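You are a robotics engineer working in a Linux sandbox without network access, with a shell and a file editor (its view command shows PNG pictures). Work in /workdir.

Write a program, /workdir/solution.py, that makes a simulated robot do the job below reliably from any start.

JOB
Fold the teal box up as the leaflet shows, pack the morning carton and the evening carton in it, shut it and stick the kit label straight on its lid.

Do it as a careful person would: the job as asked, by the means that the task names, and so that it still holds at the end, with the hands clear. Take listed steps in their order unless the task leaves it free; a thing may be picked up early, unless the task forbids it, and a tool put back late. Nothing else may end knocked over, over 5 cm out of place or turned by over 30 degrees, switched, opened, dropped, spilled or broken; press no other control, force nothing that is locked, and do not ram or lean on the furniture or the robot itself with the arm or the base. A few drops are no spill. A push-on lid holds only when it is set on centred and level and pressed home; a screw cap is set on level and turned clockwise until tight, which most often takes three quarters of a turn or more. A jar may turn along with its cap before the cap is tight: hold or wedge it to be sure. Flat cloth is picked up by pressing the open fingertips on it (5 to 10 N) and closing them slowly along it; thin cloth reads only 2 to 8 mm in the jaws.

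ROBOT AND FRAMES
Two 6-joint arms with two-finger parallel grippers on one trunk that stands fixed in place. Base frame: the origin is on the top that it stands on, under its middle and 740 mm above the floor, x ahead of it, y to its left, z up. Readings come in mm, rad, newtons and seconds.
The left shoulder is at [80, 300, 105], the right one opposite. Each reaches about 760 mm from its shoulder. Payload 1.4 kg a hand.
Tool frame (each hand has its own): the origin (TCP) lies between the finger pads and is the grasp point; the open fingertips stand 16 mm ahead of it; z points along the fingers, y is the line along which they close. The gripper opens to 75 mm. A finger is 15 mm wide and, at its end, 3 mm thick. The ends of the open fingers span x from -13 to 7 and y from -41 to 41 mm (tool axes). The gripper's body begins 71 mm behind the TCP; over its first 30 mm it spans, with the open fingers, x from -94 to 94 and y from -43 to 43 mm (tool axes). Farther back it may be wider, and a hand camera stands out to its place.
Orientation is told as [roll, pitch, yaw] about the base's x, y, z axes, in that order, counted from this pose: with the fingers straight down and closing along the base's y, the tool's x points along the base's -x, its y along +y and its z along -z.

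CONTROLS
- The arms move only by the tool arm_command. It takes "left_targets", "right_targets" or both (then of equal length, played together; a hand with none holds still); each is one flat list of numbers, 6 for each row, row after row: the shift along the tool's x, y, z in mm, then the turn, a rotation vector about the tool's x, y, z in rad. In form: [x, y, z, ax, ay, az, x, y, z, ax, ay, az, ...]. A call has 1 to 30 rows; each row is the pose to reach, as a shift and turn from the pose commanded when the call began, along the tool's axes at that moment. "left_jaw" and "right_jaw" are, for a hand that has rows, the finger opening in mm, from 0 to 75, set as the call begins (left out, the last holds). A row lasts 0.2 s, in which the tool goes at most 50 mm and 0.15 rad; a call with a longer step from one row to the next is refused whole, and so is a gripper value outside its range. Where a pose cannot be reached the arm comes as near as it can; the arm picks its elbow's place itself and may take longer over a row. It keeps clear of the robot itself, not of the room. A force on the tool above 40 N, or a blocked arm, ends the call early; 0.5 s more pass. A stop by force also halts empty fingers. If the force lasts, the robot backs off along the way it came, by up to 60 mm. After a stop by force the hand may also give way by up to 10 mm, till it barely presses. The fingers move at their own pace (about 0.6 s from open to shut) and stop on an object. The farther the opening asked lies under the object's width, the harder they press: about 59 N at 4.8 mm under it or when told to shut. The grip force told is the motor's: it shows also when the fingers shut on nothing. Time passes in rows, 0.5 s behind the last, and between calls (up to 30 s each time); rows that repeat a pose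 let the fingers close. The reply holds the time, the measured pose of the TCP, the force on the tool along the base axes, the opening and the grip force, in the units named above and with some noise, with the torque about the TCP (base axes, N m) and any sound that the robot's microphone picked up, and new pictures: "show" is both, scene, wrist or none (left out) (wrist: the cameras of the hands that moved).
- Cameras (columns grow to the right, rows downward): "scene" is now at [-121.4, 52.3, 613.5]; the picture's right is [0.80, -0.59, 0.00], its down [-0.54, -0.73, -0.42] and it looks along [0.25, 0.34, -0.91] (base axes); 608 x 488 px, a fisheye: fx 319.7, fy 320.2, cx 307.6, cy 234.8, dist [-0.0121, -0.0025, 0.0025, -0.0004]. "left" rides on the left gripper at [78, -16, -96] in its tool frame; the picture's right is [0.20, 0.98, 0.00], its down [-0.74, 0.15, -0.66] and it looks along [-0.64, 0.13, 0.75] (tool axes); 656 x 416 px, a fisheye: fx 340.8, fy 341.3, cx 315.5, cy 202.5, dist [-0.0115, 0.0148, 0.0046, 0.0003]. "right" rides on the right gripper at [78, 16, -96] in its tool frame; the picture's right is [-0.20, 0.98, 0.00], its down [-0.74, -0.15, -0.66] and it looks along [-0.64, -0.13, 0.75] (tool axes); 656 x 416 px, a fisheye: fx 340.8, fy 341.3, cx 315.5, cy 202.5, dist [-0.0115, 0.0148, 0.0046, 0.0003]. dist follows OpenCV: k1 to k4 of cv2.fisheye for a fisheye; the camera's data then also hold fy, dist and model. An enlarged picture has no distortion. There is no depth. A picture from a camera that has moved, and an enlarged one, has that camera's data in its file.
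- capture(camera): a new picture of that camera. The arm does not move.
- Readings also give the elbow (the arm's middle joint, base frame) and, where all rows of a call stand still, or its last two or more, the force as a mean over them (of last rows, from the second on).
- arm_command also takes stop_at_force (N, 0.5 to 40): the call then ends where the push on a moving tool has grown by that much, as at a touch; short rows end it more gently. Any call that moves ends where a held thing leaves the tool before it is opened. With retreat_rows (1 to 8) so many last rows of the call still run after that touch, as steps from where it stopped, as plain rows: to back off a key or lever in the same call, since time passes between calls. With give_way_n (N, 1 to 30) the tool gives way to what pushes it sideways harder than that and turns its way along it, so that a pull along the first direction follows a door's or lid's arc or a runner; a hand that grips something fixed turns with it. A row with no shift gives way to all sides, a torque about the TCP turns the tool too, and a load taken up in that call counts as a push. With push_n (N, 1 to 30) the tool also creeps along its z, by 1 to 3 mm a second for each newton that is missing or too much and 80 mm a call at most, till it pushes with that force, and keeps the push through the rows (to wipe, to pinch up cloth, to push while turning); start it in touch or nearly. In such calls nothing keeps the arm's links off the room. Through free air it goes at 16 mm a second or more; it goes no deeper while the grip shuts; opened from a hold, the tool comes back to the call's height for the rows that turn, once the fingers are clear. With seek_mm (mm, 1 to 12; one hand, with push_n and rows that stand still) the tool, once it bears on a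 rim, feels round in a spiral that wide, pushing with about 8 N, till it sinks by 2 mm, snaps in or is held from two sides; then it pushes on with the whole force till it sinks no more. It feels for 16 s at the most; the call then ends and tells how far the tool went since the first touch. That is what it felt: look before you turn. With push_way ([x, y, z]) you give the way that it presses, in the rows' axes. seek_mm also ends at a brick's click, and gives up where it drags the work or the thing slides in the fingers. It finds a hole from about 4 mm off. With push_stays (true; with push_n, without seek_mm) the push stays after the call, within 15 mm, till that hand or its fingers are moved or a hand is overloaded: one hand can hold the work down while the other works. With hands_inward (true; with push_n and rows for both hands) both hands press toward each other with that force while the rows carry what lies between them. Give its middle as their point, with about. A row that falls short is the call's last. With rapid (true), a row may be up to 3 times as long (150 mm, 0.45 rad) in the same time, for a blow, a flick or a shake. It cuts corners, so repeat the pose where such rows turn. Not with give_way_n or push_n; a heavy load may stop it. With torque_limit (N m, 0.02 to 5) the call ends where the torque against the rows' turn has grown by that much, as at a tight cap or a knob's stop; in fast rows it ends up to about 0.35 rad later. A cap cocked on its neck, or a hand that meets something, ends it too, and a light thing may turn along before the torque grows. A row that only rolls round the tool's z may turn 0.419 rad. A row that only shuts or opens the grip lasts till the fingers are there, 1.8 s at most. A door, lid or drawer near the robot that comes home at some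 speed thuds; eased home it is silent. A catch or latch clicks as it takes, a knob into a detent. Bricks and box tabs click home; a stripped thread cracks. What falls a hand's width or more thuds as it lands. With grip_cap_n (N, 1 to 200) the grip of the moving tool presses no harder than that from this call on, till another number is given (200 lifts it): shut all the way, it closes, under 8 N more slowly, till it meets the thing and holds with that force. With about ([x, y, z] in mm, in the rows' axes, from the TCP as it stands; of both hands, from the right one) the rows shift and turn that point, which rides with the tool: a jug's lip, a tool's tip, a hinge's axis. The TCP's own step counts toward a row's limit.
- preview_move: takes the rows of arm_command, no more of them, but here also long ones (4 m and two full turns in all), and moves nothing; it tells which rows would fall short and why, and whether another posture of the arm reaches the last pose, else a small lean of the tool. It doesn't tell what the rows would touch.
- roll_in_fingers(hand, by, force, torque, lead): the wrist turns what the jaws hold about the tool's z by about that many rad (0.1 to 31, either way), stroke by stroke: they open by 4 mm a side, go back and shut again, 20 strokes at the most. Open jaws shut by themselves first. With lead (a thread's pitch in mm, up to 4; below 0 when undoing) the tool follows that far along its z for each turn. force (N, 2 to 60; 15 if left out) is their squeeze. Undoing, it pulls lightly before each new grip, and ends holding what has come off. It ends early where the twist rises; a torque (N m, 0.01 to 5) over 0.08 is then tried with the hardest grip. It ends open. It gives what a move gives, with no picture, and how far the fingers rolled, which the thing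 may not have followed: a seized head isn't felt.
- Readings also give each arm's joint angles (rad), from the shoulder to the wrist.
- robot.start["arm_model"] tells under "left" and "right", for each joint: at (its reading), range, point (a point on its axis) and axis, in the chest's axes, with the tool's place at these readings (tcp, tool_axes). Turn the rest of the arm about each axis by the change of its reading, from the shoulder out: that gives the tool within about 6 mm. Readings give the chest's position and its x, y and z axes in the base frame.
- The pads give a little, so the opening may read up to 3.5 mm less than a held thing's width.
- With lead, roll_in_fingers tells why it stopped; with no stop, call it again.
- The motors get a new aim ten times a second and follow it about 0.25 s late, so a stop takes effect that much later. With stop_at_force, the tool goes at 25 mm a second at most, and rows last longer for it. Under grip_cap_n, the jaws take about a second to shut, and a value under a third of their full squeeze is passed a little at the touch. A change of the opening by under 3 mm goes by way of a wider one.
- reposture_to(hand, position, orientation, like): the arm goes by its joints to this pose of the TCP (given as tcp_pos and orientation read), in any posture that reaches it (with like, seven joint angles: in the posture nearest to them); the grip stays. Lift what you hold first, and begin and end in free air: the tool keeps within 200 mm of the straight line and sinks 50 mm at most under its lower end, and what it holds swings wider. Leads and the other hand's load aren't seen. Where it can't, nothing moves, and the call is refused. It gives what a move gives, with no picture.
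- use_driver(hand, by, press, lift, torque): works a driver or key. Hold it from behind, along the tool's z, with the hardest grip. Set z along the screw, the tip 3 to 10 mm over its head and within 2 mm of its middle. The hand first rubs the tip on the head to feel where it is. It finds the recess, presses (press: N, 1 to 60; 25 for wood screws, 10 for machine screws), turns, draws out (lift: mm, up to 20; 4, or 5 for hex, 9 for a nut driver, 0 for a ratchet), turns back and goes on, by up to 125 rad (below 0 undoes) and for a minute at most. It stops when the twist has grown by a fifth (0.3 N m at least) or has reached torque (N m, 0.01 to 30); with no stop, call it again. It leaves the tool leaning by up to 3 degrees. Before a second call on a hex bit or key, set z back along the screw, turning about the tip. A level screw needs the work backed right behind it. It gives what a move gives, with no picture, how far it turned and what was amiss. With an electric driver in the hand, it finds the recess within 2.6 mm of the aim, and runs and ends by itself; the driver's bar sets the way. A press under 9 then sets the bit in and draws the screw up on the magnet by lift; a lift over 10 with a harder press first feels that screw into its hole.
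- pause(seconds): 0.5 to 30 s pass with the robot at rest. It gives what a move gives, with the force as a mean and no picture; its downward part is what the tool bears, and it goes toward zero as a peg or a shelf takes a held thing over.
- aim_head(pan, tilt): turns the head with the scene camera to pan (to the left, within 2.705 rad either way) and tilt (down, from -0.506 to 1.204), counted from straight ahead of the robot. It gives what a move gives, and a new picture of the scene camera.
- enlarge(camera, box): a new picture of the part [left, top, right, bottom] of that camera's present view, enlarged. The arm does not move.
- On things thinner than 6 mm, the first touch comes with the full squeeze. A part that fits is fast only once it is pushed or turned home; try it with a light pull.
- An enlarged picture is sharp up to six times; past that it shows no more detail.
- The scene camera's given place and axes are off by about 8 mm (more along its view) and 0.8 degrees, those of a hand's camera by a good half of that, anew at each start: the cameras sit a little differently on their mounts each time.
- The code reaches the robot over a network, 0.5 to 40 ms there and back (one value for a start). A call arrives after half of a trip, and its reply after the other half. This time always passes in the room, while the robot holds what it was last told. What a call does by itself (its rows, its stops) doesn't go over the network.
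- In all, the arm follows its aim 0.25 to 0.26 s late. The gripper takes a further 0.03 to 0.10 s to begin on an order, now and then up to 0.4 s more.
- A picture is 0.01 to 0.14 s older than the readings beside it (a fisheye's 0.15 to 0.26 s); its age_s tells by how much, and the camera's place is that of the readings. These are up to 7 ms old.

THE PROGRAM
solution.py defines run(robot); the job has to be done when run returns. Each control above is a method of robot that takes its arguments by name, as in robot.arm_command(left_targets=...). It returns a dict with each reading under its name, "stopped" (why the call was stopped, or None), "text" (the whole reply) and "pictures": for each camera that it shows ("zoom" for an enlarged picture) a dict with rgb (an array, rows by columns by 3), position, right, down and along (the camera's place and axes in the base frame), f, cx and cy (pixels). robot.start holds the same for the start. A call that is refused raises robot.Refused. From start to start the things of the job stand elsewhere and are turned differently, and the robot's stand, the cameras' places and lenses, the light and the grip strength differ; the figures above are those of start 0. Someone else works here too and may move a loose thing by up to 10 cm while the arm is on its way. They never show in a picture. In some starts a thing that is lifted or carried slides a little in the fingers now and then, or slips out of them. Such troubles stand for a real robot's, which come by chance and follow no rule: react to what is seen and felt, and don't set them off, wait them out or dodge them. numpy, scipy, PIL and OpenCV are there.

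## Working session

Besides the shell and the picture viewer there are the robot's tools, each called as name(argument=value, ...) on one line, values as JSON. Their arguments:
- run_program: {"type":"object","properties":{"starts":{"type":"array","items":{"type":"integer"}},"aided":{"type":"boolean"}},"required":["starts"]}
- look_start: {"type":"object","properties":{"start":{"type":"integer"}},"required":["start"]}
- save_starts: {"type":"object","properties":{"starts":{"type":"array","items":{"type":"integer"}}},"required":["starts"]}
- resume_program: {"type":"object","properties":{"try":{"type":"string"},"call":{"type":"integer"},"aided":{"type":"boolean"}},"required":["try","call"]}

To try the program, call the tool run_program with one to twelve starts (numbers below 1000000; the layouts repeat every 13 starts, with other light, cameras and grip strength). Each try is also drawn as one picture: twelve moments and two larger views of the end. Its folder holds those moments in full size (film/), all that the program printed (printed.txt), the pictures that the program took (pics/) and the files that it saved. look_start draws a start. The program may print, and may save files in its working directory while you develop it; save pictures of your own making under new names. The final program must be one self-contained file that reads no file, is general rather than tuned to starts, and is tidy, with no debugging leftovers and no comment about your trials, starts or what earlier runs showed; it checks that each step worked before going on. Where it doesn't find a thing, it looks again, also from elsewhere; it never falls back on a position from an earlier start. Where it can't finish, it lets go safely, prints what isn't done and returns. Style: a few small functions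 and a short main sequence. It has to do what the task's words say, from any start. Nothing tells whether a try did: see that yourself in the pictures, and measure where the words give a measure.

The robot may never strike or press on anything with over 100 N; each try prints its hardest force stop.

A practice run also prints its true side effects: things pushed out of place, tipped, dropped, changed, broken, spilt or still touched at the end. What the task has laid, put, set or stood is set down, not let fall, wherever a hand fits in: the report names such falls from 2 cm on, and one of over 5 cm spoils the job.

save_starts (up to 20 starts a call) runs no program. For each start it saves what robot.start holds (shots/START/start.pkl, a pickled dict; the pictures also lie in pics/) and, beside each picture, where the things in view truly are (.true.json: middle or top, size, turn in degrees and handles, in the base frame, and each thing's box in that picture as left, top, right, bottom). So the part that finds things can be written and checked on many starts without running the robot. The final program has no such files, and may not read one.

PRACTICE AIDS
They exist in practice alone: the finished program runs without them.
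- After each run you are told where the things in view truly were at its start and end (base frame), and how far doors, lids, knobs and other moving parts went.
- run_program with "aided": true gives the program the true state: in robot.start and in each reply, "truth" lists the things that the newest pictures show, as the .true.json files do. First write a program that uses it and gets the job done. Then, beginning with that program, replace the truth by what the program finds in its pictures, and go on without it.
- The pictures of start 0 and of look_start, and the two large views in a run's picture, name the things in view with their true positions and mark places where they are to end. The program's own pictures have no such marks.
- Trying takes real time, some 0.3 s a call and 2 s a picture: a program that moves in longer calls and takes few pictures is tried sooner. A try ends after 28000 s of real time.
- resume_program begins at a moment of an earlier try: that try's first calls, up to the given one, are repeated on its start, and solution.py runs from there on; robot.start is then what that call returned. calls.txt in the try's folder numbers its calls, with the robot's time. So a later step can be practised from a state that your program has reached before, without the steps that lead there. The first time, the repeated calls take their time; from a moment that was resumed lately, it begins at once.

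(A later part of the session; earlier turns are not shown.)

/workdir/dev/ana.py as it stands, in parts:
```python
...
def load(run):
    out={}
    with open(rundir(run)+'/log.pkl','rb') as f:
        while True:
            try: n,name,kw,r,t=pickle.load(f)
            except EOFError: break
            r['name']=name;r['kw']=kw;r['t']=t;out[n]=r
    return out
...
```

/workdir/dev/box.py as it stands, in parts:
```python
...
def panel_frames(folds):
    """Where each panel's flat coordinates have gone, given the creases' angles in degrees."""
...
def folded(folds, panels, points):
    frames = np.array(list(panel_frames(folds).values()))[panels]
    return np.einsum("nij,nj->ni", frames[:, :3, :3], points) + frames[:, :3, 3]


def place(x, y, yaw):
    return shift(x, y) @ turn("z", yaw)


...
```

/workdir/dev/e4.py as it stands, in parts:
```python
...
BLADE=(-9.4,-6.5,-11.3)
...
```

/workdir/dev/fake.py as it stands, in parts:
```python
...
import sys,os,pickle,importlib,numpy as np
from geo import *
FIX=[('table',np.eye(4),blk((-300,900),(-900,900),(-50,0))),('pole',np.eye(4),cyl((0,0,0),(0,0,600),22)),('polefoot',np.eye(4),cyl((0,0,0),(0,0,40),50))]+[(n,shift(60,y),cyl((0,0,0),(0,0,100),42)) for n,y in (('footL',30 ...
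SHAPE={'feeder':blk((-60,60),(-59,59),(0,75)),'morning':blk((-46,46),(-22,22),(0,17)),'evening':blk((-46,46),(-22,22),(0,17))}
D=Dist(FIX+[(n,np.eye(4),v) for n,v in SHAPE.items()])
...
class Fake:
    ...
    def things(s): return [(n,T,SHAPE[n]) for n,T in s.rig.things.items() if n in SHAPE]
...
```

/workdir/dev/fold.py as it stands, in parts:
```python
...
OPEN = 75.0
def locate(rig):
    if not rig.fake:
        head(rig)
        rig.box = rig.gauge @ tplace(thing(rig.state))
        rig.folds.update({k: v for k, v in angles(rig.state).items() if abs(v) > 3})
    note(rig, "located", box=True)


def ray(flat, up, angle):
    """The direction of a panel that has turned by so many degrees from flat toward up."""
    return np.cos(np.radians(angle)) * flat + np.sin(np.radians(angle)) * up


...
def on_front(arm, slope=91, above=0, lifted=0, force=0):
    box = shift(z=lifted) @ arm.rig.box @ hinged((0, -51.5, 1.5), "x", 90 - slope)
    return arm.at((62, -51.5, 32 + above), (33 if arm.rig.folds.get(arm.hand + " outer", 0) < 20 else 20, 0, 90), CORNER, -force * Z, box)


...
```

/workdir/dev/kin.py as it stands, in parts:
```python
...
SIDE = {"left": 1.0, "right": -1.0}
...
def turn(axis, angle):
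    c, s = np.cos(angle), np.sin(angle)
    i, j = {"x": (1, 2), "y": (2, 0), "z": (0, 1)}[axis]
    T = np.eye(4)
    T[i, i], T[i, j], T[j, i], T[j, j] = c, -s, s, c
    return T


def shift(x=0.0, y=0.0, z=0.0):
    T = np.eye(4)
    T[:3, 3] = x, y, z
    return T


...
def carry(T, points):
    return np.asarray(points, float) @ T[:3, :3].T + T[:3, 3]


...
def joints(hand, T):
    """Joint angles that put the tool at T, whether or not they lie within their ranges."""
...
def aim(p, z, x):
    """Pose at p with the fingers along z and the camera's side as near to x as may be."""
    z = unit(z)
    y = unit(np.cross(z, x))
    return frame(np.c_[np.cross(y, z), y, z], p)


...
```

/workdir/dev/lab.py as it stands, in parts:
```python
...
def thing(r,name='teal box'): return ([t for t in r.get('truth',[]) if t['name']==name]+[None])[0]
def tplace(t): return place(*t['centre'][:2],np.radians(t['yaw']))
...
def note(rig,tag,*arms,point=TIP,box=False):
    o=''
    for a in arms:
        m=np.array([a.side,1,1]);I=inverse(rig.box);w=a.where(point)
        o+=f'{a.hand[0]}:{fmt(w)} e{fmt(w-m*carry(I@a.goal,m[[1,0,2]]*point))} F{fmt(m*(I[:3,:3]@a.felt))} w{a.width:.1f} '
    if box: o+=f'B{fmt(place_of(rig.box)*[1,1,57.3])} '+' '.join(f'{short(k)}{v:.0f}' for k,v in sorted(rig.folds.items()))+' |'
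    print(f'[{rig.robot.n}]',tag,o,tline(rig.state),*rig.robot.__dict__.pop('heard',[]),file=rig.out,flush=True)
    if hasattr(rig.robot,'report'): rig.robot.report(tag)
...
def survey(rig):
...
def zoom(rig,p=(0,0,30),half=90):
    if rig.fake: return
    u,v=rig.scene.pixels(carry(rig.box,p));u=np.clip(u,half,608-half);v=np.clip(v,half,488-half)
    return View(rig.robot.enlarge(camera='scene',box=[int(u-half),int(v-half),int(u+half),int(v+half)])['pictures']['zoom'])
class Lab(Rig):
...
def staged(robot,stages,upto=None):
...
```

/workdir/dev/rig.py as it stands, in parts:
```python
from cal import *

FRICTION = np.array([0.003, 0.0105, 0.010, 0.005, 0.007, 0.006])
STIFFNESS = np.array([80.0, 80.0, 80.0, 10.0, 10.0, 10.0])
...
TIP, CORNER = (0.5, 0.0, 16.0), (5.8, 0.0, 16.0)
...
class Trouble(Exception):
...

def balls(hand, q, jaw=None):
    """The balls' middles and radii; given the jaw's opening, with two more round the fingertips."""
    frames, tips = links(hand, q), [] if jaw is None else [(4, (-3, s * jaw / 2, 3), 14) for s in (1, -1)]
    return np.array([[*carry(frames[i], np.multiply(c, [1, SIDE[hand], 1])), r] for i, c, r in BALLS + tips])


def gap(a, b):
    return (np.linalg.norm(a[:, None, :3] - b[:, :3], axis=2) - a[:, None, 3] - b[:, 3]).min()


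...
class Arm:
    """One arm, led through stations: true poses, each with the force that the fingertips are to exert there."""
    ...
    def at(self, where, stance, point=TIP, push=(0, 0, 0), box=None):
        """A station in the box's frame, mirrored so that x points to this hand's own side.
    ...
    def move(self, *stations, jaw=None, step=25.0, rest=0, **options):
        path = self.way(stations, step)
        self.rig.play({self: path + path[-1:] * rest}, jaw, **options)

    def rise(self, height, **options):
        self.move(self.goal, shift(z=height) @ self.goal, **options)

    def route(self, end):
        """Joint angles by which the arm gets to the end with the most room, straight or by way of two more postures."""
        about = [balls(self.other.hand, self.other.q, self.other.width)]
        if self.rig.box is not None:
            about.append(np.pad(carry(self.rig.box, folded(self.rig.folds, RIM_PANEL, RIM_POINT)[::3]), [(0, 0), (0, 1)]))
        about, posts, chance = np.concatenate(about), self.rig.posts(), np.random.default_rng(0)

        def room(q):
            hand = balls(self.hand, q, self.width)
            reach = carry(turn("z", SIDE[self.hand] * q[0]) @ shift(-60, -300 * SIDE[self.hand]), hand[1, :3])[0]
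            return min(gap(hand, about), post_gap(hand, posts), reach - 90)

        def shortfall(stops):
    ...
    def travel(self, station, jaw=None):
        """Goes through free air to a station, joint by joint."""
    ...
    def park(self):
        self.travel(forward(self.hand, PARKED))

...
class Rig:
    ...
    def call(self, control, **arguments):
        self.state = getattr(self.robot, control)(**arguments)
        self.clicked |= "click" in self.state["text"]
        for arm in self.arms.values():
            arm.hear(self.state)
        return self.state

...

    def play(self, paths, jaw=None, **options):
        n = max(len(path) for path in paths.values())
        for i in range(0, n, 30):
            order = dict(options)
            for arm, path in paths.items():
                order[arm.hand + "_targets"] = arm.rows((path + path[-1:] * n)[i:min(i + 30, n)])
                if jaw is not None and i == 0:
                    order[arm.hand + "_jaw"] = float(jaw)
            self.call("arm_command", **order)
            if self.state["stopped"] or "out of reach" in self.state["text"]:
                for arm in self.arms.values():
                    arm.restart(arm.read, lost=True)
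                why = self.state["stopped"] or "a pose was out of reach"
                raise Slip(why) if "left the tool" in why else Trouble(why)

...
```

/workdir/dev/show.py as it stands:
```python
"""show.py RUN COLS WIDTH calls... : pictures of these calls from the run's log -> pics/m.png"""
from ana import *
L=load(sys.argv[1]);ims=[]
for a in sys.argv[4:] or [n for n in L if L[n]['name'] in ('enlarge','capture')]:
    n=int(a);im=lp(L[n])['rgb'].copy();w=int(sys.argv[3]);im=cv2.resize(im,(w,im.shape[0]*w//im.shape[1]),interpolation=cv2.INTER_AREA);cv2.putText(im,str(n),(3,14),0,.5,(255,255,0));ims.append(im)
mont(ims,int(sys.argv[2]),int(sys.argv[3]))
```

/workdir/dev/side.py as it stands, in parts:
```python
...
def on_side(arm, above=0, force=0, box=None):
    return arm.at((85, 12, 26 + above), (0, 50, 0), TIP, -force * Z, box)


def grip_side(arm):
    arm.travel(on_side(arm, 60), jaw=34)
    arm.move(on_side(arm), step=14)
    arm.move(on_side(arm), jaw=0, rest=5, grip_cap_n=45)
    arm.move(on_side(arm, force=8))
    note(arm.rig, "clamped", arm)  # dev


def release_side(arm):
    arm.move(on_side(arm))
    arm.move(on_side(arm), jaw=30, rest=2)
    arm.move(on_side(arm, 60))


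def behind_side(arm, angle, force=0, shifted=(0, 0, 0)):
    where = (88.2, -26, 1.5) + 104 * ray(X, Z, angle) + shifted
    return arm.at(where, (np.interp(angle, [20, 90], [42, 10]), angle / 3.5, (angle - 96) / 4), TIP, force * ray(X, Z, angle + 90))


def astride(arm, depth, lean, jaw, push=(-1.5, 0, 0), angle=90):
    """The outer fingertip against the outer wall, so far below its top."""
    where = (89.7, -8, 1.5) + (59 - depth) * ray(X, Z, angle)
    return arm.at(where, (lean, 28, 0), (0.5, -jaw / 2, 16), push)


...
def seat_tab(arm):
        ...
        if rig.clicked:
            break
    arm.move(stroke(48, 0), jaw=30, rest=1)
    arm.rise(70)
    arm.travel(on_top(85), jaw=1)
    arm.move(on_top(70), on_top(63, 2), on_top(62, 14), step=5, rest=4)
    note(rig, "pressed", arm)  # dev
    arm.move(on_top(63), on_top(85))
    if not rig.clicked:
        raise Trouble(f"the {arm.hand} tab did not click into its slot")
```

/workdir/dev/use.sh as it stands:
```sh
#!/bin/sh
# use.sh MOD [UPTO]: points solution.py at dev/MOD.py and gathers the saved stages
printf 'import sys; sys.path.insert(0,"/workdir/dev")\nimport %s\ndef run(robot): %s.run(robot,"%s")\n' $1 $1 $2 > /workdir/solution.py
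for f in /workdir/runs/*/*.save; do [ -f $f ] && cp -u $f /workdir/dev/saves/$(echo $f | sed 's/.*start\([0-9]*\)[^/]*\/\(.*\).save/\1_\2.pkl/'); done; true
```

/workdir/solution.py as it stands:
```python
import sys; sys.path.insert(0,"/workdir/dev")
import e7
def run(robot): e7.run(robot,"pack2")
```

```bash
cd /workdir/dev; cat > pack.py <<'EOF'
from side import *


def box_gap(arm, T):
    return gap(balls(arm.hand, joints(arm.hand, T))[1:], arm.rig.rims())


def carton_grasp(rig, carton, height):
    """The arm and its poses at a carton and at the carton's place in the box that leave the most room."""
    options = []
    for arm, lean, taken, put in itertools.product(rig.arms.values(), np.arange(-0.3, 0.65, 0.1), (0, np.pi), (0, np.pi)):
        grasp = shift(z=5) @ turn("y", lean) @ aim([0, 0, 16], -Z, X) @ shift(5)
        poses = carton @ turn("z", taken) @ grasp, rig.box @ shift(0, 5, height) @ turn("z", put) @ grasp
        room = min(min(arm.room(shift(z=z) @ T), box_gap(arm, shift(z=z) @ T) + 10) for T in poses for z in (0, 90 - T[2, 3]))
        options.append((min(room, 25) - 5 * abs(lean - 0.2), arm, *poses))
    note(rig, f"grasp {max(o[0] for o in options):.0f}")  # dev
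    return max(options, key=lambda option: option[0])[1:]


def pack(rig, name, height):
    arm, take, put = carton_grasp(rig, rig.things.pop(name), height)
    arm.travel(shift(z=50) @ take, jaw=OPEN)
    arm.move(shift(z=15) @ take, take, step=10)
    arm.move(take, jaw=0, rest=6, grip_cap_n=25)
    note(rig, "taken", arm)  # dev
    if abs(arm.width - 44) > 5:
        raise Trouble(f"the fingers missed the {name} carton")
    arm.rise(95 - take[2, 3])
    arm.travel(shift(z=95 - put[2, 3]) @ put)
    arm.move(shift(z=10) @ put, put, (put, -2 * Z), step=10)
    note(rig, "put", arm)  # dev
    arm.move(put, jaw=54, rest=3, grip_cap_n=200)
    arm.rise(100 - put[2, 3])
    arm.park()
EOF
python3 - <<'EOF'
import re
s=open('rig.py').read()
s=s.replace("""            about.append(np.pad(carry(self.rig.box, folded(self.rig.folds, RIM_PANEL, RIM_POINT)[::3]), [(0, 0), (0, 1)]))""","""            about.append(self.rig.rims())""")
s=s.replace("""    def play(self, paths""","""    def rims(self):
        \"\"\"Points along the edges of the box's panels, as balls without a radius.\"\"\"
        return np.pad(carry(self.box, folded(self.folds, RIM_PANEL[::3], RIM_POINT[::3])), [(0, 0), (0, 1)])

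    def play(self, paths""")
open('rig.py','w').write(s)
EOF
cat > t8.py <<'EOF'
from fake import *
from pack import *
from lab import *
SHUT={'front':85,'back':85,**{f'{s} {p}':90 for s in SIDE for p in ('outer','top','inner','front ear','back ear')}}
for no in range(13):
    os.makedirs(f'/tmp/fake_start{no}',exist_ok=True);os.chdir(f'/tmp/fake_start{no}')
    import rig as R
    R.Arm.park=lambda a:0
    rig=Lab(Fake(no));survey(rig);rig.folds=SHUT;rig.box=place(240,-80 if no in (1,2,8,9) else 0,-np.pi/2)
    for n,h in (('morning',3),('evening',20)):
        a,t,p=carton_grasp(rig,rig.things.pop(n),h)
        print(no,n,a.hand,'lean %.0f'%np.degrees(np.arcsin(-t[2,0])),[round(a.room(shift(z=z)@T)) for T in (t,p) for z in (0,90-T[2,3])],round(box_gap(a,p)),joints(a.hand,t)*57.3)
EOF
python3 t8.py
```

```text
0 morning left lean -6 [21, 8, 24, 18] 0 [  68.    46.    65.    67.1   95.4 -109.1]
0 evening right lean -6 [21, 22, 41, 18] 3 [ 62.  -21.7 147.3  53.9  84.3  95.1]
1 morning right lean -6 [21, 60, 24, 42] 0 [-68.8 -10.3 139.4  50.5  84.3  93.2]
1 evening right lean -11 [20, 36, 40, 26] 5 [-98.5   2.5 129.7  58.3  85.3  24.1]
2 morning right lean -6 [7, 7, 24, 42] 0 [-100.3    0.3  130.    55.4   89.8    1.7]
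2 evening right lean -11 [20, 32, 26, 26] 5 [-81.5  30.7  92.1  61.6  79.4  67.1]
3 morning right lean 11 [3, 3, 28, 81] -9 [ 41.4  -9.9 137.3  41.3  87.9 -10.4]
3 evening right lean -6 [21, 21, 41, 18] 3 [ 75.8 -19.5 146.   55.4  84.6  70.7]
4 morning left lean 11 [6, 6, 28, 81] -9 [101.4 -29.  149.1  54.3  80.  -60.1]
4 evening left lean 0 [22, 22, 43, 41] -1 [ 33.6  -8.2 136.5  51.6  90.  -39.4]
5 morning left lean 29 [24, 35, 27, 88] -12 [ 69.4  46.3  64.9  53.9  65.3 -57.3]
5 evening right lean 11 [-25, -22, 45, 81] -8 [ 99.  -17.9 143.1  43.3  90.   -0. ]
6 morning left lean -6 [14, 14, 24, 18] 0 [  26.   -23.9  148.6   53.5   95.4 -109.1]
6 evening right lean 34 [-17, -14, 43, 88] -8 [82.1 33.4 90.6 21.7 88.4 -2.4]
7 morning right lean -11 [5, 12, 23, -6] -8 [ 25.4   2.1 130.2  59.2  88.9   5.3]
7 evening left lean -6 [16, 19, 41, 18] 4 [83.6 34.5 84.5 60.3 84.3 97.6]
8 morning right lean 11 [7, 7, 12, 68] -16 [-108.7  -28.   148.5   57.5  101.3   80.1]
8 evening right lean -6 [21, 52, 2, 42] 3 [-73.1   4.6 125.5  54.1  93.9 -42.9]
9 morning right lean -6 [21, 45, 24, 42] 0 [-56.  -11.2 140.2  54.   94.9 -58.9]
9 evening right lean -11 [20, 22, 40, 26] 5 [-63.7  -6.8 138.3  44.9  79.1 108.7]
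10 morning right lean -6 [21, 52, 24, 18] 0 [-57.    0.8 129.5  53.8  86.   44.9]
10 evening right lean -6 [21, 48, 41, 18] 3 [-13.1   2.8 127.5  54.9  87.5  25.8]
11 morning left lean 0 [-23, -17, 26, 41] -3 [107.  -13.9 141.   52.9  90.   11. ]
11 evening left lean 23 [25, 51, 45, 87] -6 [ 38.5  -8.3 137.9  28.   94.8  11.6]
12 morning right lean -6 [21, 30, 24, 18] 0 [ 11.5   1.6 128.7  55.2  88.6  14.4]
12 evening right lean -6 [21, 32, 41, 18] 3 [ 78.8 -15.2 143.2  54.6  95.2 -64.1]
```

```bash
cd /workdir/dev; sed -i 's/box_gap(arm, shift(z=z) @ T) + 10/box_gap(arm, shift(z=z) @ T) + 30/' pack.py; cat > t9.py <<'EOF'
from fake import *
from pack import *
from lab import *
from e4 import rising
os.makedirs('/tmp/fake_start10',exist_ok=True);os.chdir('/tmp/fake_start10')
rig=Lab(Fake(10));R,L=rig.arms['right'],rig.arms['left']
def tuck(arm,K,out=55,spin=90,L=0):
    P=panel_frames({'back':85,'lid':L,'tuck':K})['tuck']@shift(0,210,1.5)@turn('x',-np.pi/2)
    return arm.at((55,0,28),(out,0,spin),TIP,box=rig.box@P)
def wing(arm,a):
    P=panel_frames({'back':85})['lid'];way=ray(X,Z,a+90)
    return arm.at(carry(P,(76.6,152,1.5)+36*ray(X,Z,a)-8*way),(42,30,np.interp(a,[70,130],[0,80])))
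def ear(arm,s,a):
    return arm.at(np.array([85,s*55,34])+34*ray(X,-s*Y,a)-8*ray(X,-s*Y,a+90),(42,30,np.interp(a,[70,130],[0,80])) if s>0 else (21,0,90))
K={'front':lambda a:[on_front(a),on_front(a,62,50)],'side':lambda a:[on_side(a),on_side(a,60)],'wing':lambda a:[wing(a,x) for x in (-18,30,70,100,130,150)],'tuck':lambda a:[tuck(a,k) for k in (0,45,90)],
'fear':lambda a:[ear(a,-1,x) for x in (-18,70,150)],'bear':lambda a:[ear(a,1,x) for x in (-18,30,70,100,130,150)],'rise':lambda a:[behind_side(a,10,shifted=35*X),behind_side(a,50),behind_side(a,90)],
'roll':lambda a:[a.at((88,-8,106),(12,28,0)),astride(a,13,12,46),astride(a,38,-3,46),a.at((85,-8,80),(0,28,0))],'paddle':lambda a:[a.at((86,5,50),(62,30,0),BLADE)]}
print('right arm; y from -240 to 240 by 40; yaws -115 -90 -65')
for n,f in K.items():
  for x in (200,240,280):
    o=''
    for yaw in (-115,-90,-65):
        o+=' | '
        for y in range(-240,241,40):
            rig.box=place(x,y,np.radians(yaw));m=min(R.room(T) for T,_ in f(R));o+='#' if m>12 else '+' if m>2 else '-' if m>-10 else '.'
    print(f'{n:7s}{x}',o)
EOF
python3 t9.py
```

```text
right arm; y from -240 to 240 by 40; yaws -115 -90 -65
front  200  | ............. | ............. | .....++#++#++
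front  240  | ............. | ......#-...-. | ....-+#######
front  280  | ....---.---.. | ....-+######+ | ....+########
side   200  | ............. | ....###-.+#+. | ....-+#######
side   240  | ..-###++-.... | ...+########+ | +..-+########
side   280  | .-#######-... | ..-+######### | #++##########
wing   200  | ......+-..+-+ | .....+####### | .+--#########
wing   240  | ....-+####### | -...-######## | .############
wing   280  | ...-######### | ############# | -############
tuck   200  | ......--..... | ........-###+ | .......-+##+.
tuck   240  | ......-+--..- | .......--#### | .......+##...
tuck   280  | ......-+##### | .......-##### | .............
fear   200  | ......+-.-... | .......#####+ | ...-#########
fear   240  | ......####++- | ....--+###### | ...##########
fear   280  | ......####### | .############ | ...#########+
bear   200  | .......-...-- | .....---##### | .---+########
bear   240  | ......----### | -...-+####### | .############
bear   280  | .....--+##### | ##++######### | .############
rise   200  | ............. | .........-+## | .....+#######
rise   240  | ............. | .......+##### | ....+########
rise   280  | ..........-+. | ....-######## | ...-+########
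roll   200  | ....#-..#+-.. | ...-###--+##. | ....-########
roll   240  | ...+######-.. | ...+########+ | ...-#########
roll   280  | .-########-.. | ..-#########. | #+###########
paddle 200  | ........---.. | .........#### | #...-+#######
paddle 240  | ........+###+ | ...-....+#### | ##+##########
paddle 280  | ........##### | +--+---###### | #############
```

```bash
cd /workdir/dev; cat > lid.py <<'EOF'
from pack import *


def fold_wing(arm, top=142):
    lag, lid = np.zeros(3), panel_frames(arm.rig.folds)["lid"]

    def at(angle, force=0, shifted=(0, 0, 0)):
        way = lid[:3, :3] @ ray(X, Z, angle + 90)
        where = carry(lid, (76.6, 152, 1.5) + 36 * ray(X, Z, angle)) - 8 * way + shifted
        return arm.at(where, (42, 30, np.interp(angle, [70, 130], [0, 80])), TIP, force * way)

    arm.travel(at(-18, shifted=35 * X + 25 * Z), jaw=1)
    arm.move(at(-18, shifted=25 * X), at(-18), step=14)
    for angles in np.array_split(np.linspace(0, top, 12), 3):
        arm.move(*[at(angle, 1.8, lag) for angle in angles])
        lag = np.clip(lag + arm.lag(at(angles[-1])), -8, 8)
        arm.rig.folds[arm.hand + " wing"] = angles[-1]  # dev
        note(arm.rig, f"wing {angles[-1]:.0f}", arm)  # dev
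    zoom(arm.rig, (0, 30, 100), 110)  # dev
    arm.rig.call("pause", seconds=5)
    arm.rig.folds[arm.hand + " wing"] = 84
    arm.move(*[at(angle) for angle in (130, 110, 90, 70)], at(70, shifted=30 * X + 20 * Z))
    note(arm.rig, "released")  # dev


def fold_tuck(arm, top=100):
    folds = arm.rig.folds

    def at(angle, back=0):
        flap = panel_frames({**folds, "tuck": angle})["tuck"] @ shift(0, 210, 1.5) @ turn("x", -np.pi / 2)
        return arm.at((55, 0, 28), (55, 0, 90), (0.5, 0, 16 + back), box=arm.rig.box @ flap)

    start = folds.get("tuck", 0)
    arm.travel(at(start, 50), jaw=50)
    arm.move(at(start), step=14)
    arm.move(at(start), jaw=0, rest=6, grip_cap_n=30)
    note(arm.rig, "pinched", arm)  # dev
    folds["tuck"] = top  # dev
    arm.move(*[at(angle) for angle in np.linspace(start, top, 21)])
    note(arm.rig, "turned", arm)  # dev
    zoom(arm.rig, (0, 30, 100), 110)  # dev
    arm.rig.call("pause", seconds=7)
    folds["tuck"] = 0.6 * top
    arm.move(*[at(angle) for angle in np.linspace(top, 0.6 * top, 9)])
    arm.move(at(0.6 * top), jaw=14, rest=2, grip_cap_n=200)
    arm.move(at(0.6 * top, 50))
    note(arm.rig, "released")  # dev
EOF
cat > e8.py <<'EOF'
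from lid import *
from lab import *
SHUT={'front':85,'back':85,**{f'{s} {p}':90 for s in SIDE for p in ('outer','top','inner','front ear','back ear')}}
def free(rig):
    arm,holder=rig.arms['left'],rig.arms['right'];rig.folds.update(SHUT)
    def on_top(height, force=0): return arm.at((80.5, -5, height), (66, 25, 0), (-4, -4.3, 2), (0.1 * force, 0, -force))
    arm.move(arm.goal,jaw=30,rest=3,grip_cap_n=200);arm.rise(70);holder.move(on_side(holder,force=8))
    arm.travel(on_top(85), jaw=1)
    arm.move(on_top(70), on_top(63, 2), on_top(62, 14), step=5, rest=4);note(rig,'pressed',arm)
    arm.move(on_top(63), on_top(85));arm.park();release_side(holder);holder.park();locate(rig);zoom(rig)
def packs(rig):
    rig.folds.update(SHUT)
    pack(rig,'morning',3);locate(rig);zoom(rig);pack(rig,'evening',20);locate(rig);zoom(rig)
    if not rig.fake: print([(t['centre'],t['yaw'],t['tilt']) for t in rig.state['truth'] if 'carton' in t['name']],file=rig.out)
def wing1(rig):
    arm,holder=rig.arms['right'],rig.arms['left'];rig.folds.update(SHUT)
    grip_side(holder);fold_wing(arm);arm.park();release_side(holder);holder.park();locate(rig)
def wing2(rig):
    arm,holder=rig.arms['left'],rig.arms['right']
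    grip_side(holder);fold_wing(arm)
def tuck(rig):
    arm,holder=rig.arms['left'],rig.arms['right']
    fold_tuck(arm);arm.park();locate(rig);zoom(rig,(0,30,100),110)
def run(robot,upto=None): staged(robot,[('fail',free),('packs',packs),('wing1',wing1),('wing2',wing2),('tuck',tuck),('shut',0)],upto)
EOF
sed -i 's/arm.at((85, 12, 26 + above)/arm.at((85, -5 if "wing" in str(arm.rig.folds) else 12, 26 + above)/' side.py
BOX=1 AT='(264,-61,-102.6)' TF=e8:packs,wing1,wing2,tuck DRAW='put,wing 142,turned,clamped' python3 fake.py tf 10
```

```text
TROUBLE the fingers missed the morning carton
10 calls 7 time 15 box [264.  -61.   -1.8]
```

View /workdir/pics/m.png

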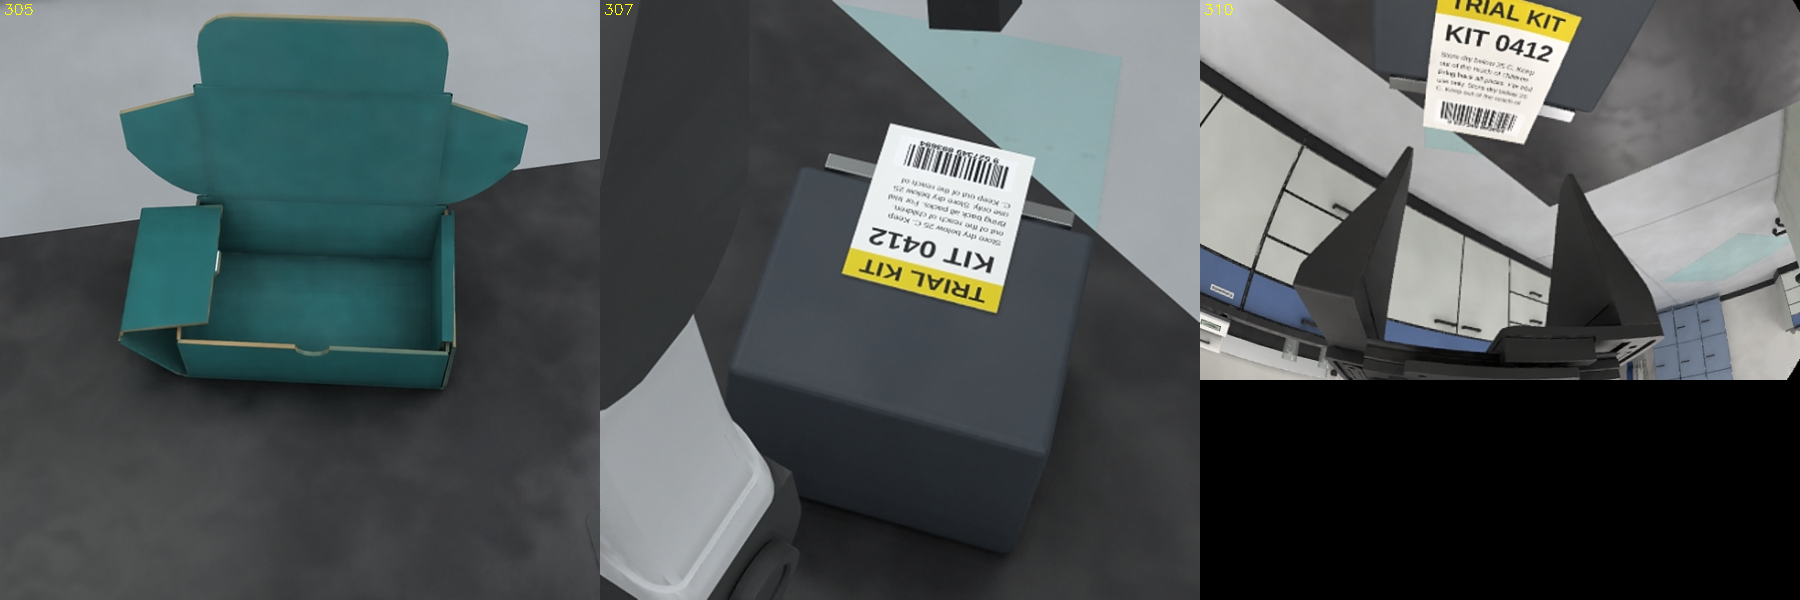

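```bash
cd /workdir/dev; python3 - <<'EOF'
s=open('rig.py').read()
s=s.replace('''def balls(hand, q''','''def check(good, complaint):
    if os.environ.get("FAKE"): return  # dev
    if not good:
        raise Trouble(complaint)


def balls(hand, q''',1).replace("from cal import *\n","from cal import *\nimport os  # dev\n")
open('rig.py','w').write(s)
s=open('pack.py').read()
s=s.replace('''    if abs(arm.width - 44) > 5:
        raise Trouble(f"the fingers missed the {name} carton")''','''    check(abs(arm.width - 44) < 5, f"the fingers missed the {name} carton")''')
open('pack.py','w').write(s)
s=open('side.py').read()
s=s.replace('''    if not rig.clicked:
        raise Trouble(f"the {arm.hand} tab did not click into its slot")''','''    check(rig.clicked, f"the {arm.hand} tab did not click into its slot")''')
open('side.py','w').write(s)
s=open('fake.py').read()
s=s.replace("from geo import *\n","from geo import *\nos.environ['FAKE']='1'\n",1)
open('fake.py','w').write(s)
EOF
BOX=1 AT='(264,-61,-102.6)' TF=e8:packs,wing1,wing2,tuck DRAW='put,wing 142,turned' python3 fake.py tf 10
```

```text
TROUBLE the right arm finds no free way
10 calls 8 time 16 box [264.  -61.   -1.8]
```

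View /workdir/pics/m.png

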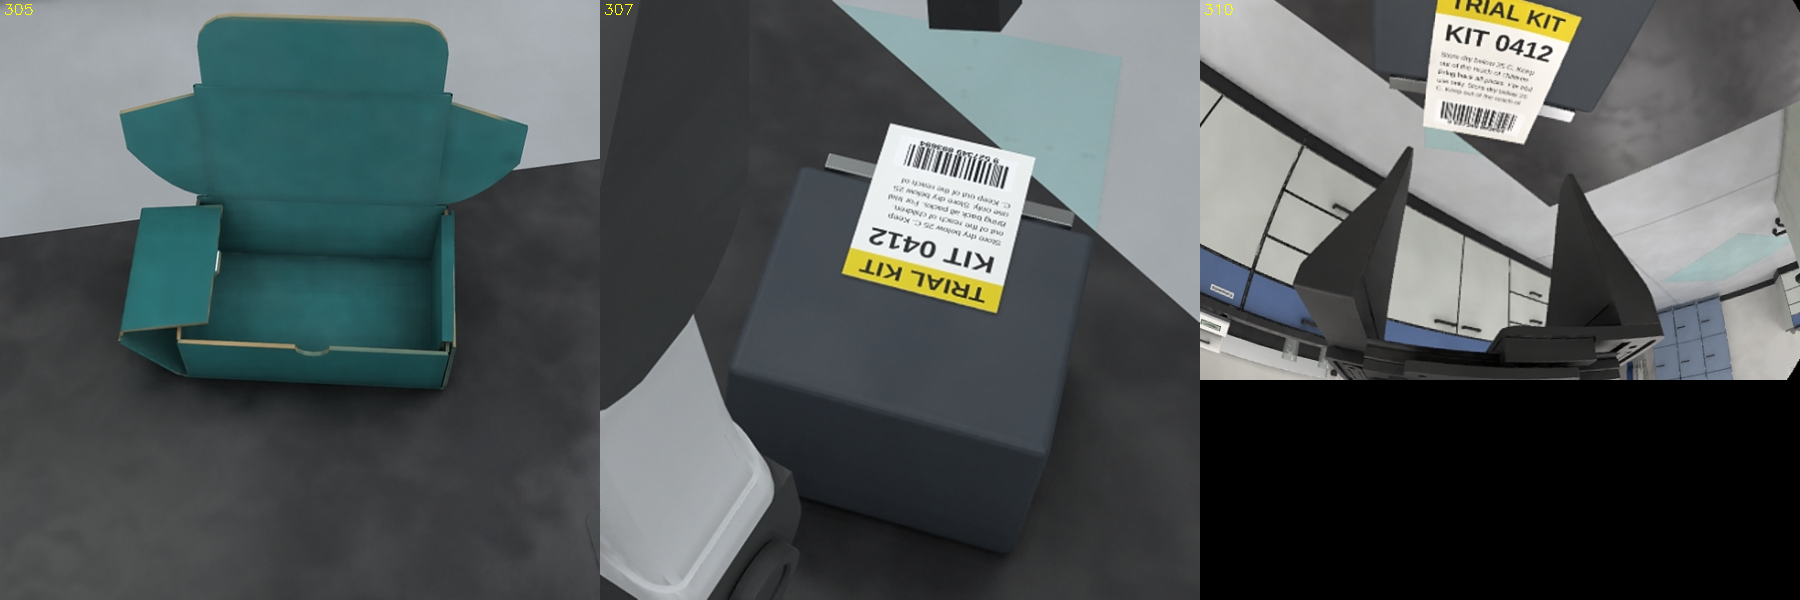

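```bash
cd /workdir/dev; cat > pack.py <<'EOF'
from side import *


def wrist_gap(arm, T):
    return gap(balls(arm.hand, joints(arm.hand, T))[1:5], arm.rig.rims())


def carton_grasp(rig, carton, height):
    """The arm that has most room for it, and its poses at a carton, above the box and at the carton's place in it."""
    options = []
    for arm, lean, along in itertools.product(rig.arms.values(), np.arange(-0.3, 0.65, 0.15), (-15, 0, 15)):
        grasp = shift(along, 0, 5) @ turn("y", lean) @ aim([0, 0, 16], -Z, X)

        def room(T):
            return min(25, *(min(arm.room(P), wrist_gap(arm, P) + 8) for P in (T, shift(z=90 - T[2, 3]) @ T)))

        # The closing fingers set a carton straight that they meet a little askew.
        takes = [(carton @ turn("z", flip + skew) @ turn("x", tilt) @ grasp, 25 * (abs(skew) + abs(tilt)))
                 for flip in (0, np.pi) for skew in (-0.25, 0, 0.25) for tilt in (-0.12, 0, 0.12)]
        takes = [(room(T) - cost, T) for T, cost in takes]
        puts = [(room(T), T) for T in (rig.box @ shift(0, 5, height) @ turn("z", flip) @ grasp for flip in (0, np.pi))]
        (a, take), (b, put) = best(takes), best(puts)
        options.append((min(a, b) - 5 * abs(lean - 0.2) - 0.2 * abs(along), arm, take, put))
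    note(rig, f"grasp {best(options)[0]:.0f}")  # dev
    return best(options)[1:]


def pack(rig, name, height):
    arm, take, put = carton_grasp(rig, rig.things.pop(name), height)
    above = shift(z=95 - put[2, 3]) @ put
    before = shift(*-45 * rig.box[:3, 1]) @ above
    arm.travel(shift(z=50) @ take, jaw=OPEN)
    arm.move(shift(z=15) @ take, take, step=10)
    arm.move(take, jaw=0, rest=6, grip_cap_n=25)
    note(rig, "taken", arm)  # dev
    check(abs(arm.width - 44) < 5, f"the fingers missed the {name} carton")
    arm.rise(95 - take[2, 3])
    arm.travel(before)
    arm.move(above, shift(z=10) @ put, put, (put, -2 * Z), step=10)
    note(rig, "put", arm)  # dev
    arm.move(put, jaw=54, rest=3, grip_cap_n=200)
    arm.move(above, before)
    arm.park()
EOF
python3 - <<'EOF'
s=open('rig.py').read()
s=s.replace('''def balls(hand, q''','''def best(options):
    return max(options, key=lambda option: option[0])


def balls(hand, q''',1)
open('rig.py','w').write(s)
EOF
sed -i 's/box_gap/wrist_gap/' t8.py; time python3 t8.py
BOX=1 AT='(264,-61,-102.6)' TF=e8:packs,wing1,wing2,tuck DRAW='put,wing 142,turned' python3 fake.py tf 10
```

```text
0 morning right lean -0 [23, 55, 26, 34] 11 [ 31.5  18.7 106.9  54.4  90.   28.5]
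0 evening right lean -0 [23, 26, 43, 34] 13 [ 61.3 -22.  146.3  55.7  90.   94.3]
1 morning right lean -0 [23, 60, 26, 55] 4 [-39.7  -2.2 131.2  51.   90.  -57.7]
1 evening right lean -9 [20, 41, 40, 33] 14 [-98.2   0.7 130.7  56.4  86.4  24.6]
2 morning right lean -0 [23, 26, 23, 55] 4 [-103.8   -1.8  130.8   51.    90.    12.5]
2 evening right lean -9 [20, 35, 25, 33] 14 [-81.   29.9  92.7  60.7  82.   67.8]
3 morning left lean -0 [23, 39, 26, 34] 11 [ 63.9  40.4  73.9  58.9  91.4 101.5]
3 evening right lean -0 [23, 23, 43, 34] 13 [ 75.1 -20.6 145.4  55.1  90.   70.1]
4 morning left lean -0 [18, 18, 26, 39] 0 [ 83.  -19.  145.   60.9  90.4  86.7]
4 evening left lean -0 [23, 29, 43, 34] 13 [  7.4 -20.3 145.3  55.   90.  100.1]
5 morning right lean -9 [5, 6, 23, 4] 5 [ 47.3   2.2 129.6  56.6  97.2  -1.6]
5 evening right lean 17 [-11, -11, 46, 84] -6 [ 99.9 -23.2 146.6  40.   94.5  14.6]
6 morning left lean -0 [23, 58, 26, 34] 11 [ -4.1  -6.7 135.3  51.4  90.   40.9]
6 evening right lean 34 [1, 1, 45, 88] -8 [79.2 31.4 93.3 21.4 81.1 -0.9]
7 morning right lean -0 [23, 24, 26, 34] 11 [ 27.5  -4.  133.3  53.3  96.4  21.9]
7 evening right lean -0 [23, 52, 43, 34] 13 [ 75.7 -12.1 139.7  52.4  90.   61.7]
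8 morning right lean 9 [20, 18, 3, 61] -16 [-100.9  -18.7  143.7   62.2   81.6  -91.9]
8 evening right lean -0 [23, 62, 10, 40] 7 [-72.8   3.3 125.7  51.1  90.  -42.8]
9 morning right lean -0 [23, 34, 26, 55] 4 [-92.7 -19.6 144.8  54.7  90.   84.3]
9 evening right lean -9 [20, 45, 40, 33] 14 [-36.   12.6 117.1  56.5  96.  -43.6]
10 morning right lean -0 [23, 24, 26, 34] 11 [ -30.1  -15.5  142.2   53.4   90.  -108.1]
10 evening right lean -0 [23, 62, 43, 34] 13 [-13.3   1.2 127.8  51.   90.   25.8]
11 morning left lean -0 [-8, -8, 26, 44] -8 [105.4 -17.  143.2  53.8  90.   23.7]
11 evening left lean -0 [23, 60, 43, 34] 13 [ 31.1  16.2 110.5  52.6  83.2   5.1]
12 morning right lean -0 [23, 36, 26, 34] 11 [ 11.4  -0.1 129.1  51.   90.   14.4]
12 evening right lean -0 [23, 36, 43, 34] 13 [ 79.4 -16.3 142.7  53.6  90.  -63.6]
10 [14] located: Rf-/left wing 0, Rf-/lid 0
10 [24] located: Rf-/left wing 1.5, Rf-/lid 1.5
10 [28] clamped: Lf-/left inner -4.5, Lf+/left outer -4.1, Lf-/left top -3, Lf+/left top -2.6, Lf+/left front ear -0.9, Lf-/left front ear -0.9
10 [31] wing 39: Rf+/right wing -9.5, Rf-/right wing -4
10 [32] wing 90: Rf-/right wing -6.9, Rf+/right wing -5.6
10 [33] wing 142: Rf-/right wing -12, Rf+/right wing -5
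10 [35] released: Rf-/right wing -9.5, Rf+/right wing -6
10 [40] located: Lf-/left inner -4.5, Lf+/left outer -4.1, Lf-/left top -3, Lf+/left top -2.6, Lf+/left front ear -0.9, Lf-/left front ear -0.9, Lf-/front 0.1
10 [44] clamped: Rf+/right inner -4.5, Rf-/right outer -4.1, Rf+/right top -3, Rf-/right top -2.6, Rf+/right front ear -0.9, Rf-/right front ear -0.9, Rf+/front 0.1
10 [47] wing 39: Lf-/left wing -9.5, Lf+/left wing -4
10 [48] wing 90: Lf+/left wing -6.9, Lf-/left wing -5.6
10 [49] wing 142: Lf+/left wing -12, Lf-/left wing -5
10 [51] released: Lf+/left wing -9.5, Lf-/left wing -6
10 calls 61 time 167 box [264.  -61.   -1.8]
real	0m31.709s
user	0m31.731s
sys	0m0.112s
```

```bash
cd /workdir; sh dev/use.sh e8 shut
```

```text
(no output)
```

resume_program(try="050_start10", call=318, aided=true)

```text
start 10: the program ran to its end; ended at 759 s after 18 calls; force stops 0; side effects: none; picture: runs/051_start10/film.png
truly, at the start (base frame, mm): teal box middle [262.0, -20.0, 2.0], turned 93.0 degrees; morning carton middle [205.0, -449.0, 9.0], turned 78.0 degrees; teal box inside top [258.0, -20.0, 3.0], turned 93.0 degrees; evening carton middle [261.0, -321.0, 9.0], turned 141.0 degrees; kit label middle [266.0, 375.0, 75.0], turned 127.0 degrees; label feeder middle [234.0, 351.0, 38.0], turned 127.0 degrees; teal box left inner wall middle [273.0, -202.0, 2.0], turned to -0.0 degrees (shut 90.0, open 0.0); teal box left wall top middle [271.0, -170.0, 2.0], turned to -0.0 degrees (shut 90.0, open 0.0); teal box left front ear middle [348.0, -122.0, 2.0], turned to -0.0 degrees (shut 90.0, open 0.0); teal box right inner wall middle [251.0, 163.0, 2.0], turned to -0.0 degrees (shut 90.0, open 0.0); teal box left outer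 wall middle [269.0, -138.0, 2.0], turned to -0.0 degrees (shut 90.0, open 0.0); teal box right front ear middle [335.0, 92.0, 2.0], turned to -0.0 degrees (shut 90.0, open 0.0); teal box right wall top middle [253.0, 131.0, 2.0], turned to -0.0 degrees (shut 90.0, open 0.0); teal box right outer wall middle [255.0, 98.0, 2.0], turned to -0.0 degrees (shut 90.0, open 0.0); teal box left back ear middle [189.0, -132.0, 2.0], turned to 0.0 degrees (shut 90.0, open 0.0); teal box front wall middle [342.0, -15.0, 2.0], turned to 0.0 degrees (shut 90.0, open 0.0)
truly, at the end (base frame, mm): teal box middle [262.0, -59.0, 2.0], turned -101.0 degrees; morning carton middle [251.0, -503.0, 9.0], turned 80.0 degrees; teal box inside top [266.0, -59.0, 3.0], turned -101.0 degrees; evening carton middle [261.0, -321.0, 9.0], turned 141.0 degrees; kit label middle [266.0, 375.0, 75.0], turned 127.0 degrees; label feeder middle [234.0, 351.0, 38.0], turned 127.0 degrees; teal box right outer wall middle [245.0, -145.0, 31.0], turned to 89.5 degrees (shut 90.0, open 0.0); teal box right back ear middle [276.0, -148.0, 31.0], turned to 89.4 degrees (shut 90.0, open 0.0); teal box right lid wing middle [303.0, -167.0, 110.0], turned to -0.3 degrees (shut 90.0, open 0.0); teal box right wall top middle [245.0, -142.0, 60.0], turned to 92.6 degrees (shut 90.0, open 0.0); teal box right inner wall middle [246.0, -138.0, 32.0], turned to 86.7 degrees (shut 90.0, open 0.0); teal box right front ear middle [214.0, -136.0, 32.0], turned to 89.4 degrees (shut 90.0, open 0.0); teal box back wall middle [315.0, -69.0, 31.0], turned to 85.1 degrees (shut 90.0, open 0.0); teal box left lid wing middle [341.0, 26.0, 110.0], turned to 0.1 degrees (shut 90.0, open 0.0); teal box front wall middle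 [209.0, -48.0, 31.0], turned to 84.5 degrees (shut 90.0, open 0.0); teal box lid middle [322.0, -70.0, 110.0], turned to -0.3 degrees (shut 90.0, open 0.0)
truly, parts that move: teal box left inner wall turns from 90 (shut) to 0 (open) degrees: -0 at the start, -0 to 99.4 on the way, 86.2 at the end; teal box left wall top turns from 90 (shut) to 0 (open) degrees: -0 at the start, -0 to 93.1 on the way, 93.1 at the end; teal box left front ear turns from 90 (shut) to 0 (open) degrees: -0 at the start, -0 to -0 on the way, -0 at the end; teal box right inner wall turns from 90 (shut) to 0 (open) degrees: -0 at the start, -0 to 87 on the way, 86.7 at the end; teal box left outer wall turns from 90 (shut) to 0 (open) degrees: -0 at the start, -0 to 89.9 on the way, 89.5 at the end; teal box right front ear turns from 90 (shut) to 0 (open) degrees: -0 at the start, -0 to 89.4 on the way, 89.4 at the end; teal box right wall top turns from 90 (shut) to 0 (open) degrees: -0 at the start, -0 to 93.7 on the way, 92.6 at the end; teal box right outer wall turns from 90 (shut) to 0 (open) degrees: -0 at the start, -0 to 89.5 on the way, 89.5 at the end
```

```bash
cd /workdir; cat runs/051*/out.txt | sed 's/ [lr][BF]E[0-9]*//g; s/ [lr][IO][0-9]*//g'; cd dev; python3 show.py 51 4 450
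```

```text
=== call 318 t=716.0 next: fail
[324] pressed l:(64.8 -6.0 64.4) e(-0.6 -2.8 4.4) F(-0.3 0.2 -14.1) w0.0  box[262,-59,2]-102/0 B85 F84 rT94
[332] located B(263.4 -62.1 -101.6) B85 F84 lT93 rT93 | box[262,-59,2]-101/0 B85 F84 lT93 rT93
=== call 333 t=747.0 next: packs
[333] grasp 17  box[262,-59,2]-101/0 B85 F84 lT93 rT93
[336] taken r:(377.5 18.6 1.7) e(1.3 -2.0 -3.3) F(-1.3 -0.1 3.7) w0.1  box[262,-59,2]-101/0 B85 F84 rT93
FAILED Trouble('the fingers missed the morning carton') ['packs:13', 'pack:36', 'check:26']
[336] then l:(450.6 -22.7 212.4) e(0.1 0.3 3.6) F(0.2 0.4 -1.4) w0.0 r:(377.5 18.6 1.7) e(1.3 -2.0 -3.3) F(-1.3 -0.1 3.7) w0.1  box[262,-59,2]-101/0 B85 F84 rT93
=== call 336 t=759.5 next: fail
```

View /workdir/pics/m.png

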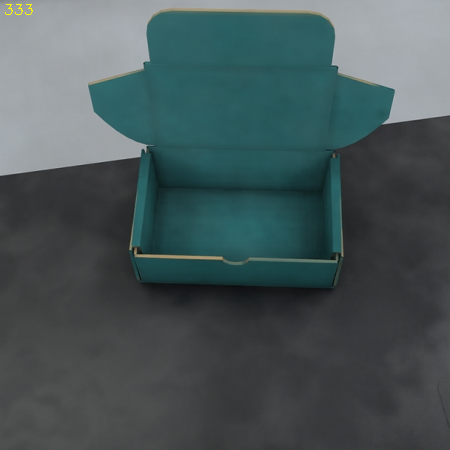

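```bash
cd /workdir/dev; python3 - <<'EOF'
from ana import *
L=load(51)
for n,r in L.items():
    c=[(t['centre'],t['yaw']) for t in r.get('truth',[]) if t['name'].startswith('morning')]
    if n>328: print(n,r['name'],r.get('clock'),r.get('right_tcp_pos'),c)
EOF
```

```text
329 arm_command 742.2 [244.8, -139.9, 95.8] [([205.0, -449.0, 9.0], 78.0)]
330 reposture_to 742.9 [244.0, -141.3, 97.2] [([205.0, -449.0, 9.0], 78.0)]
331 arm_command 746.0 [329.2, -376.9, 223.1] [([205.0, -449.0, 9.0], 78.0)]
332 aim_head 747.0 [329.6, -378.2, 223.1] [([205.0, -449.0, 9.0], 78.0)]
333 enlarge None None [([205.0, -449.0, 9.0], 78.0)]
334 arm_command 753.0 [214.3, -434.1, 74.0] [([226.0, -473.0, 9.0], 80.0)]
335 arm_command 754.7 [213.5, -435.5, 21.4] [([251.0, -503.0, 9.0], 80.0)]
336 arm_command 759.5 [213.0, -435.7, 19.6] [([251.0, -503.0, 9.0], 80.0)]
```

```bash
cd /workdir
python3 - <<'EOF'
s=open('dev/e8.py').read()
s=s.replace("""    pack(rig,'morning',3);""","""    if not rig.fake: a=rig.arms['right'];a.rise(60,jaw=75,grip_cap_n=200);rig.things['morning']=rig.gauge@tplace(thing(rig.state,'morning carton'))
    pack(rig,'morning',3);""").replace("('fail',free),('packs',packs)","('fail',packs)")
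open('dev/e8.py','w').write(s)
EOF
sh dev/use.sh e8 shut
```

```text
(no output)
```

resume_program(try="051_start10", call=336, aided=true)

```text
start 10: the program ran to its end; ended at 950 s after 70 calls; force stops 0; side effects: tk box right side is still touched; tk box right inner is still touched; tk box front is still touched; picture: runs/052_start10/film.png
truly, at the start (base frame, mm): teal box middle [262.0, -20.0, 2.0], turned 93.0 degrees; morning carton middle [205.0, -449.0, 9.0], turned 78.0 degrees; teal box inside top [258.0, -20.0, 3.0], turned 93.0 degrees; evening carton middle [261.0, -321.0, 9.0], turned 141.0 degrees; kit label middle [266.0, 375.0, 75.0], turned 127.0 degrees; label feeder middle [234.0, 351.0, 38.0], turned 127.0 degrees; teal box left inner wall middle [273.0, -202.0, 2.0], turned to -0.0 degrees (shut 90.0, open 0.0); teal box left wall top middle [271.0, -170.0, 2.0], turned to -0.0 degrees (shut 90.0, open 0.0); teal box left front ear middle [348.0, -122.0, 2.0], turned to -0.0 degrees (shut 90.0, open 0.0); teal box right inner wall middle [251.0, 163.0, 2.0], turned to -0.0 degrees (shut 90.0, open 0.0); teal box left outer wall middle [269.0, -138.0, 2.0], turned to -0.0 degrees (shut 90.0, open 0.0); teal box right front ear middle [335.0, 92.0, 2.0], turned to -0.0 degrees (shut 90.0, open 0.0); teal box right wall top middle [253.0, 131.0, 2.0], turned to -0.0 degrees (shut 90.0, open 0.0); teal box right outer wall middle [255.0, 98.0, 2.0], turned to -0.0 degrees (shut 90.0, open 0.0); teal box left back ear middle [189.0, -132.0, 2.0], turned to 0.0 degrees (shut 90.0, open 0.0); teal box front wall middle [342.0, -15.0, 2.0], turned to 0.0 degrees (shut 90.0, open 0.0)
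truly, at the end (base frame, mm): teal box middle [248.0, -55.0, 2.0], turned -100.0 degrees; morning carton middle [250.0, -58.0, 12.0], turned -98.0 degrees; teal box inside top [252.0, -56.0, 3.0], turned -100.0 degrees; evening carton middle [252.0, -56.0, 29.0], turned -98.0 degrees; kit label middle [266.0, 375.0, 75.0], turned 127.0 degrees; teal box right inner wall middle [234.0, -136.0, 31.0], turned to 87.8 degrees (shut 90.0, open 0.0); teal box right outer wall middle [233.0, -142.0, 31.0], turned to 89.8 degrees (shut 90.0, open 0.0); teal box right wall top middle [233.0, -139.0, 60.0], turned to 92.7 degrees (shut 90.0, open 0.0); teal box right back ear middle [264.0, -144.0, 31.0], turned to 89.5 degrees (shut 90.0, open 0.0); teal box right lid wing middle [271.0, -142.0, 112.0], turned to 77.0 degrees (shut 90.0, open 0.0); teal box front wall middle [194.0, -46.0, 31.0], turned to 84.1 degrees (shut 90.0, open 0.0); teal box back wall middle [300.0, -64.0, 31.0], turned to 86.6 degrees (shut 90.0, open 0.0); teal box lid middle [305.0, -65.0, 110.0], turned to -0.2 degrees (shut 90.0, open 0.0); teal box left inner wall middle [262.0, 25.0, 32.0], turned to 87.5 degrees (shut 90.0, open 0.0); teal box left front ear middle [231.0, 34.0, 32.0], turned to 89.4 degrees (shut 90.0, open 0.0); teal box tuck flap middle [288.0, -62.0, 175.0], turned to 56.7 degrees (shut 90.0, open 0.0)
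truly, parts that move: teal box left inner wall turns from 90 (shut) to 0 (open) degrees: -0 at the start, -0 to 99 on the way, 87.5 at the end; teal box left wall top turns from 90 (shut) to 0 (open) degrees: -0 at the start, -0 to 93.4 on the way, 91.8 at the end; teal box left front ear turns from 90 (shut) to 0 (open) degrees: -0 at the start, -0 to 89.8 on the way, 89.4 at the end; teal box right inner wall turns from 90 (shut) to 0 (open) degrees: -0 at the start, -0 to 87.9 on the way, 87.8 at the end; teal box left outer wall turns from 90 (shut) to 0 (open) degrees: -0 at the start, -0 to 90.3 on the way, 89.5 at the end; teal box right front ear turns from 90 (shut) to 0 (open) degrees: -0 at the start, -0 to 89.8 on the way, 89.8 at the end; teal box right wall top turns from 90 (shut) to 0 (open) degrees: -0 at the start, -0 to 93.6 on the way, 92.7 at the end; teal box right outer wall turns from 90 (shut) to 0 (open) degrees: -0 at the start, -0 to 90.3 on the way, 89.8 at the end
```

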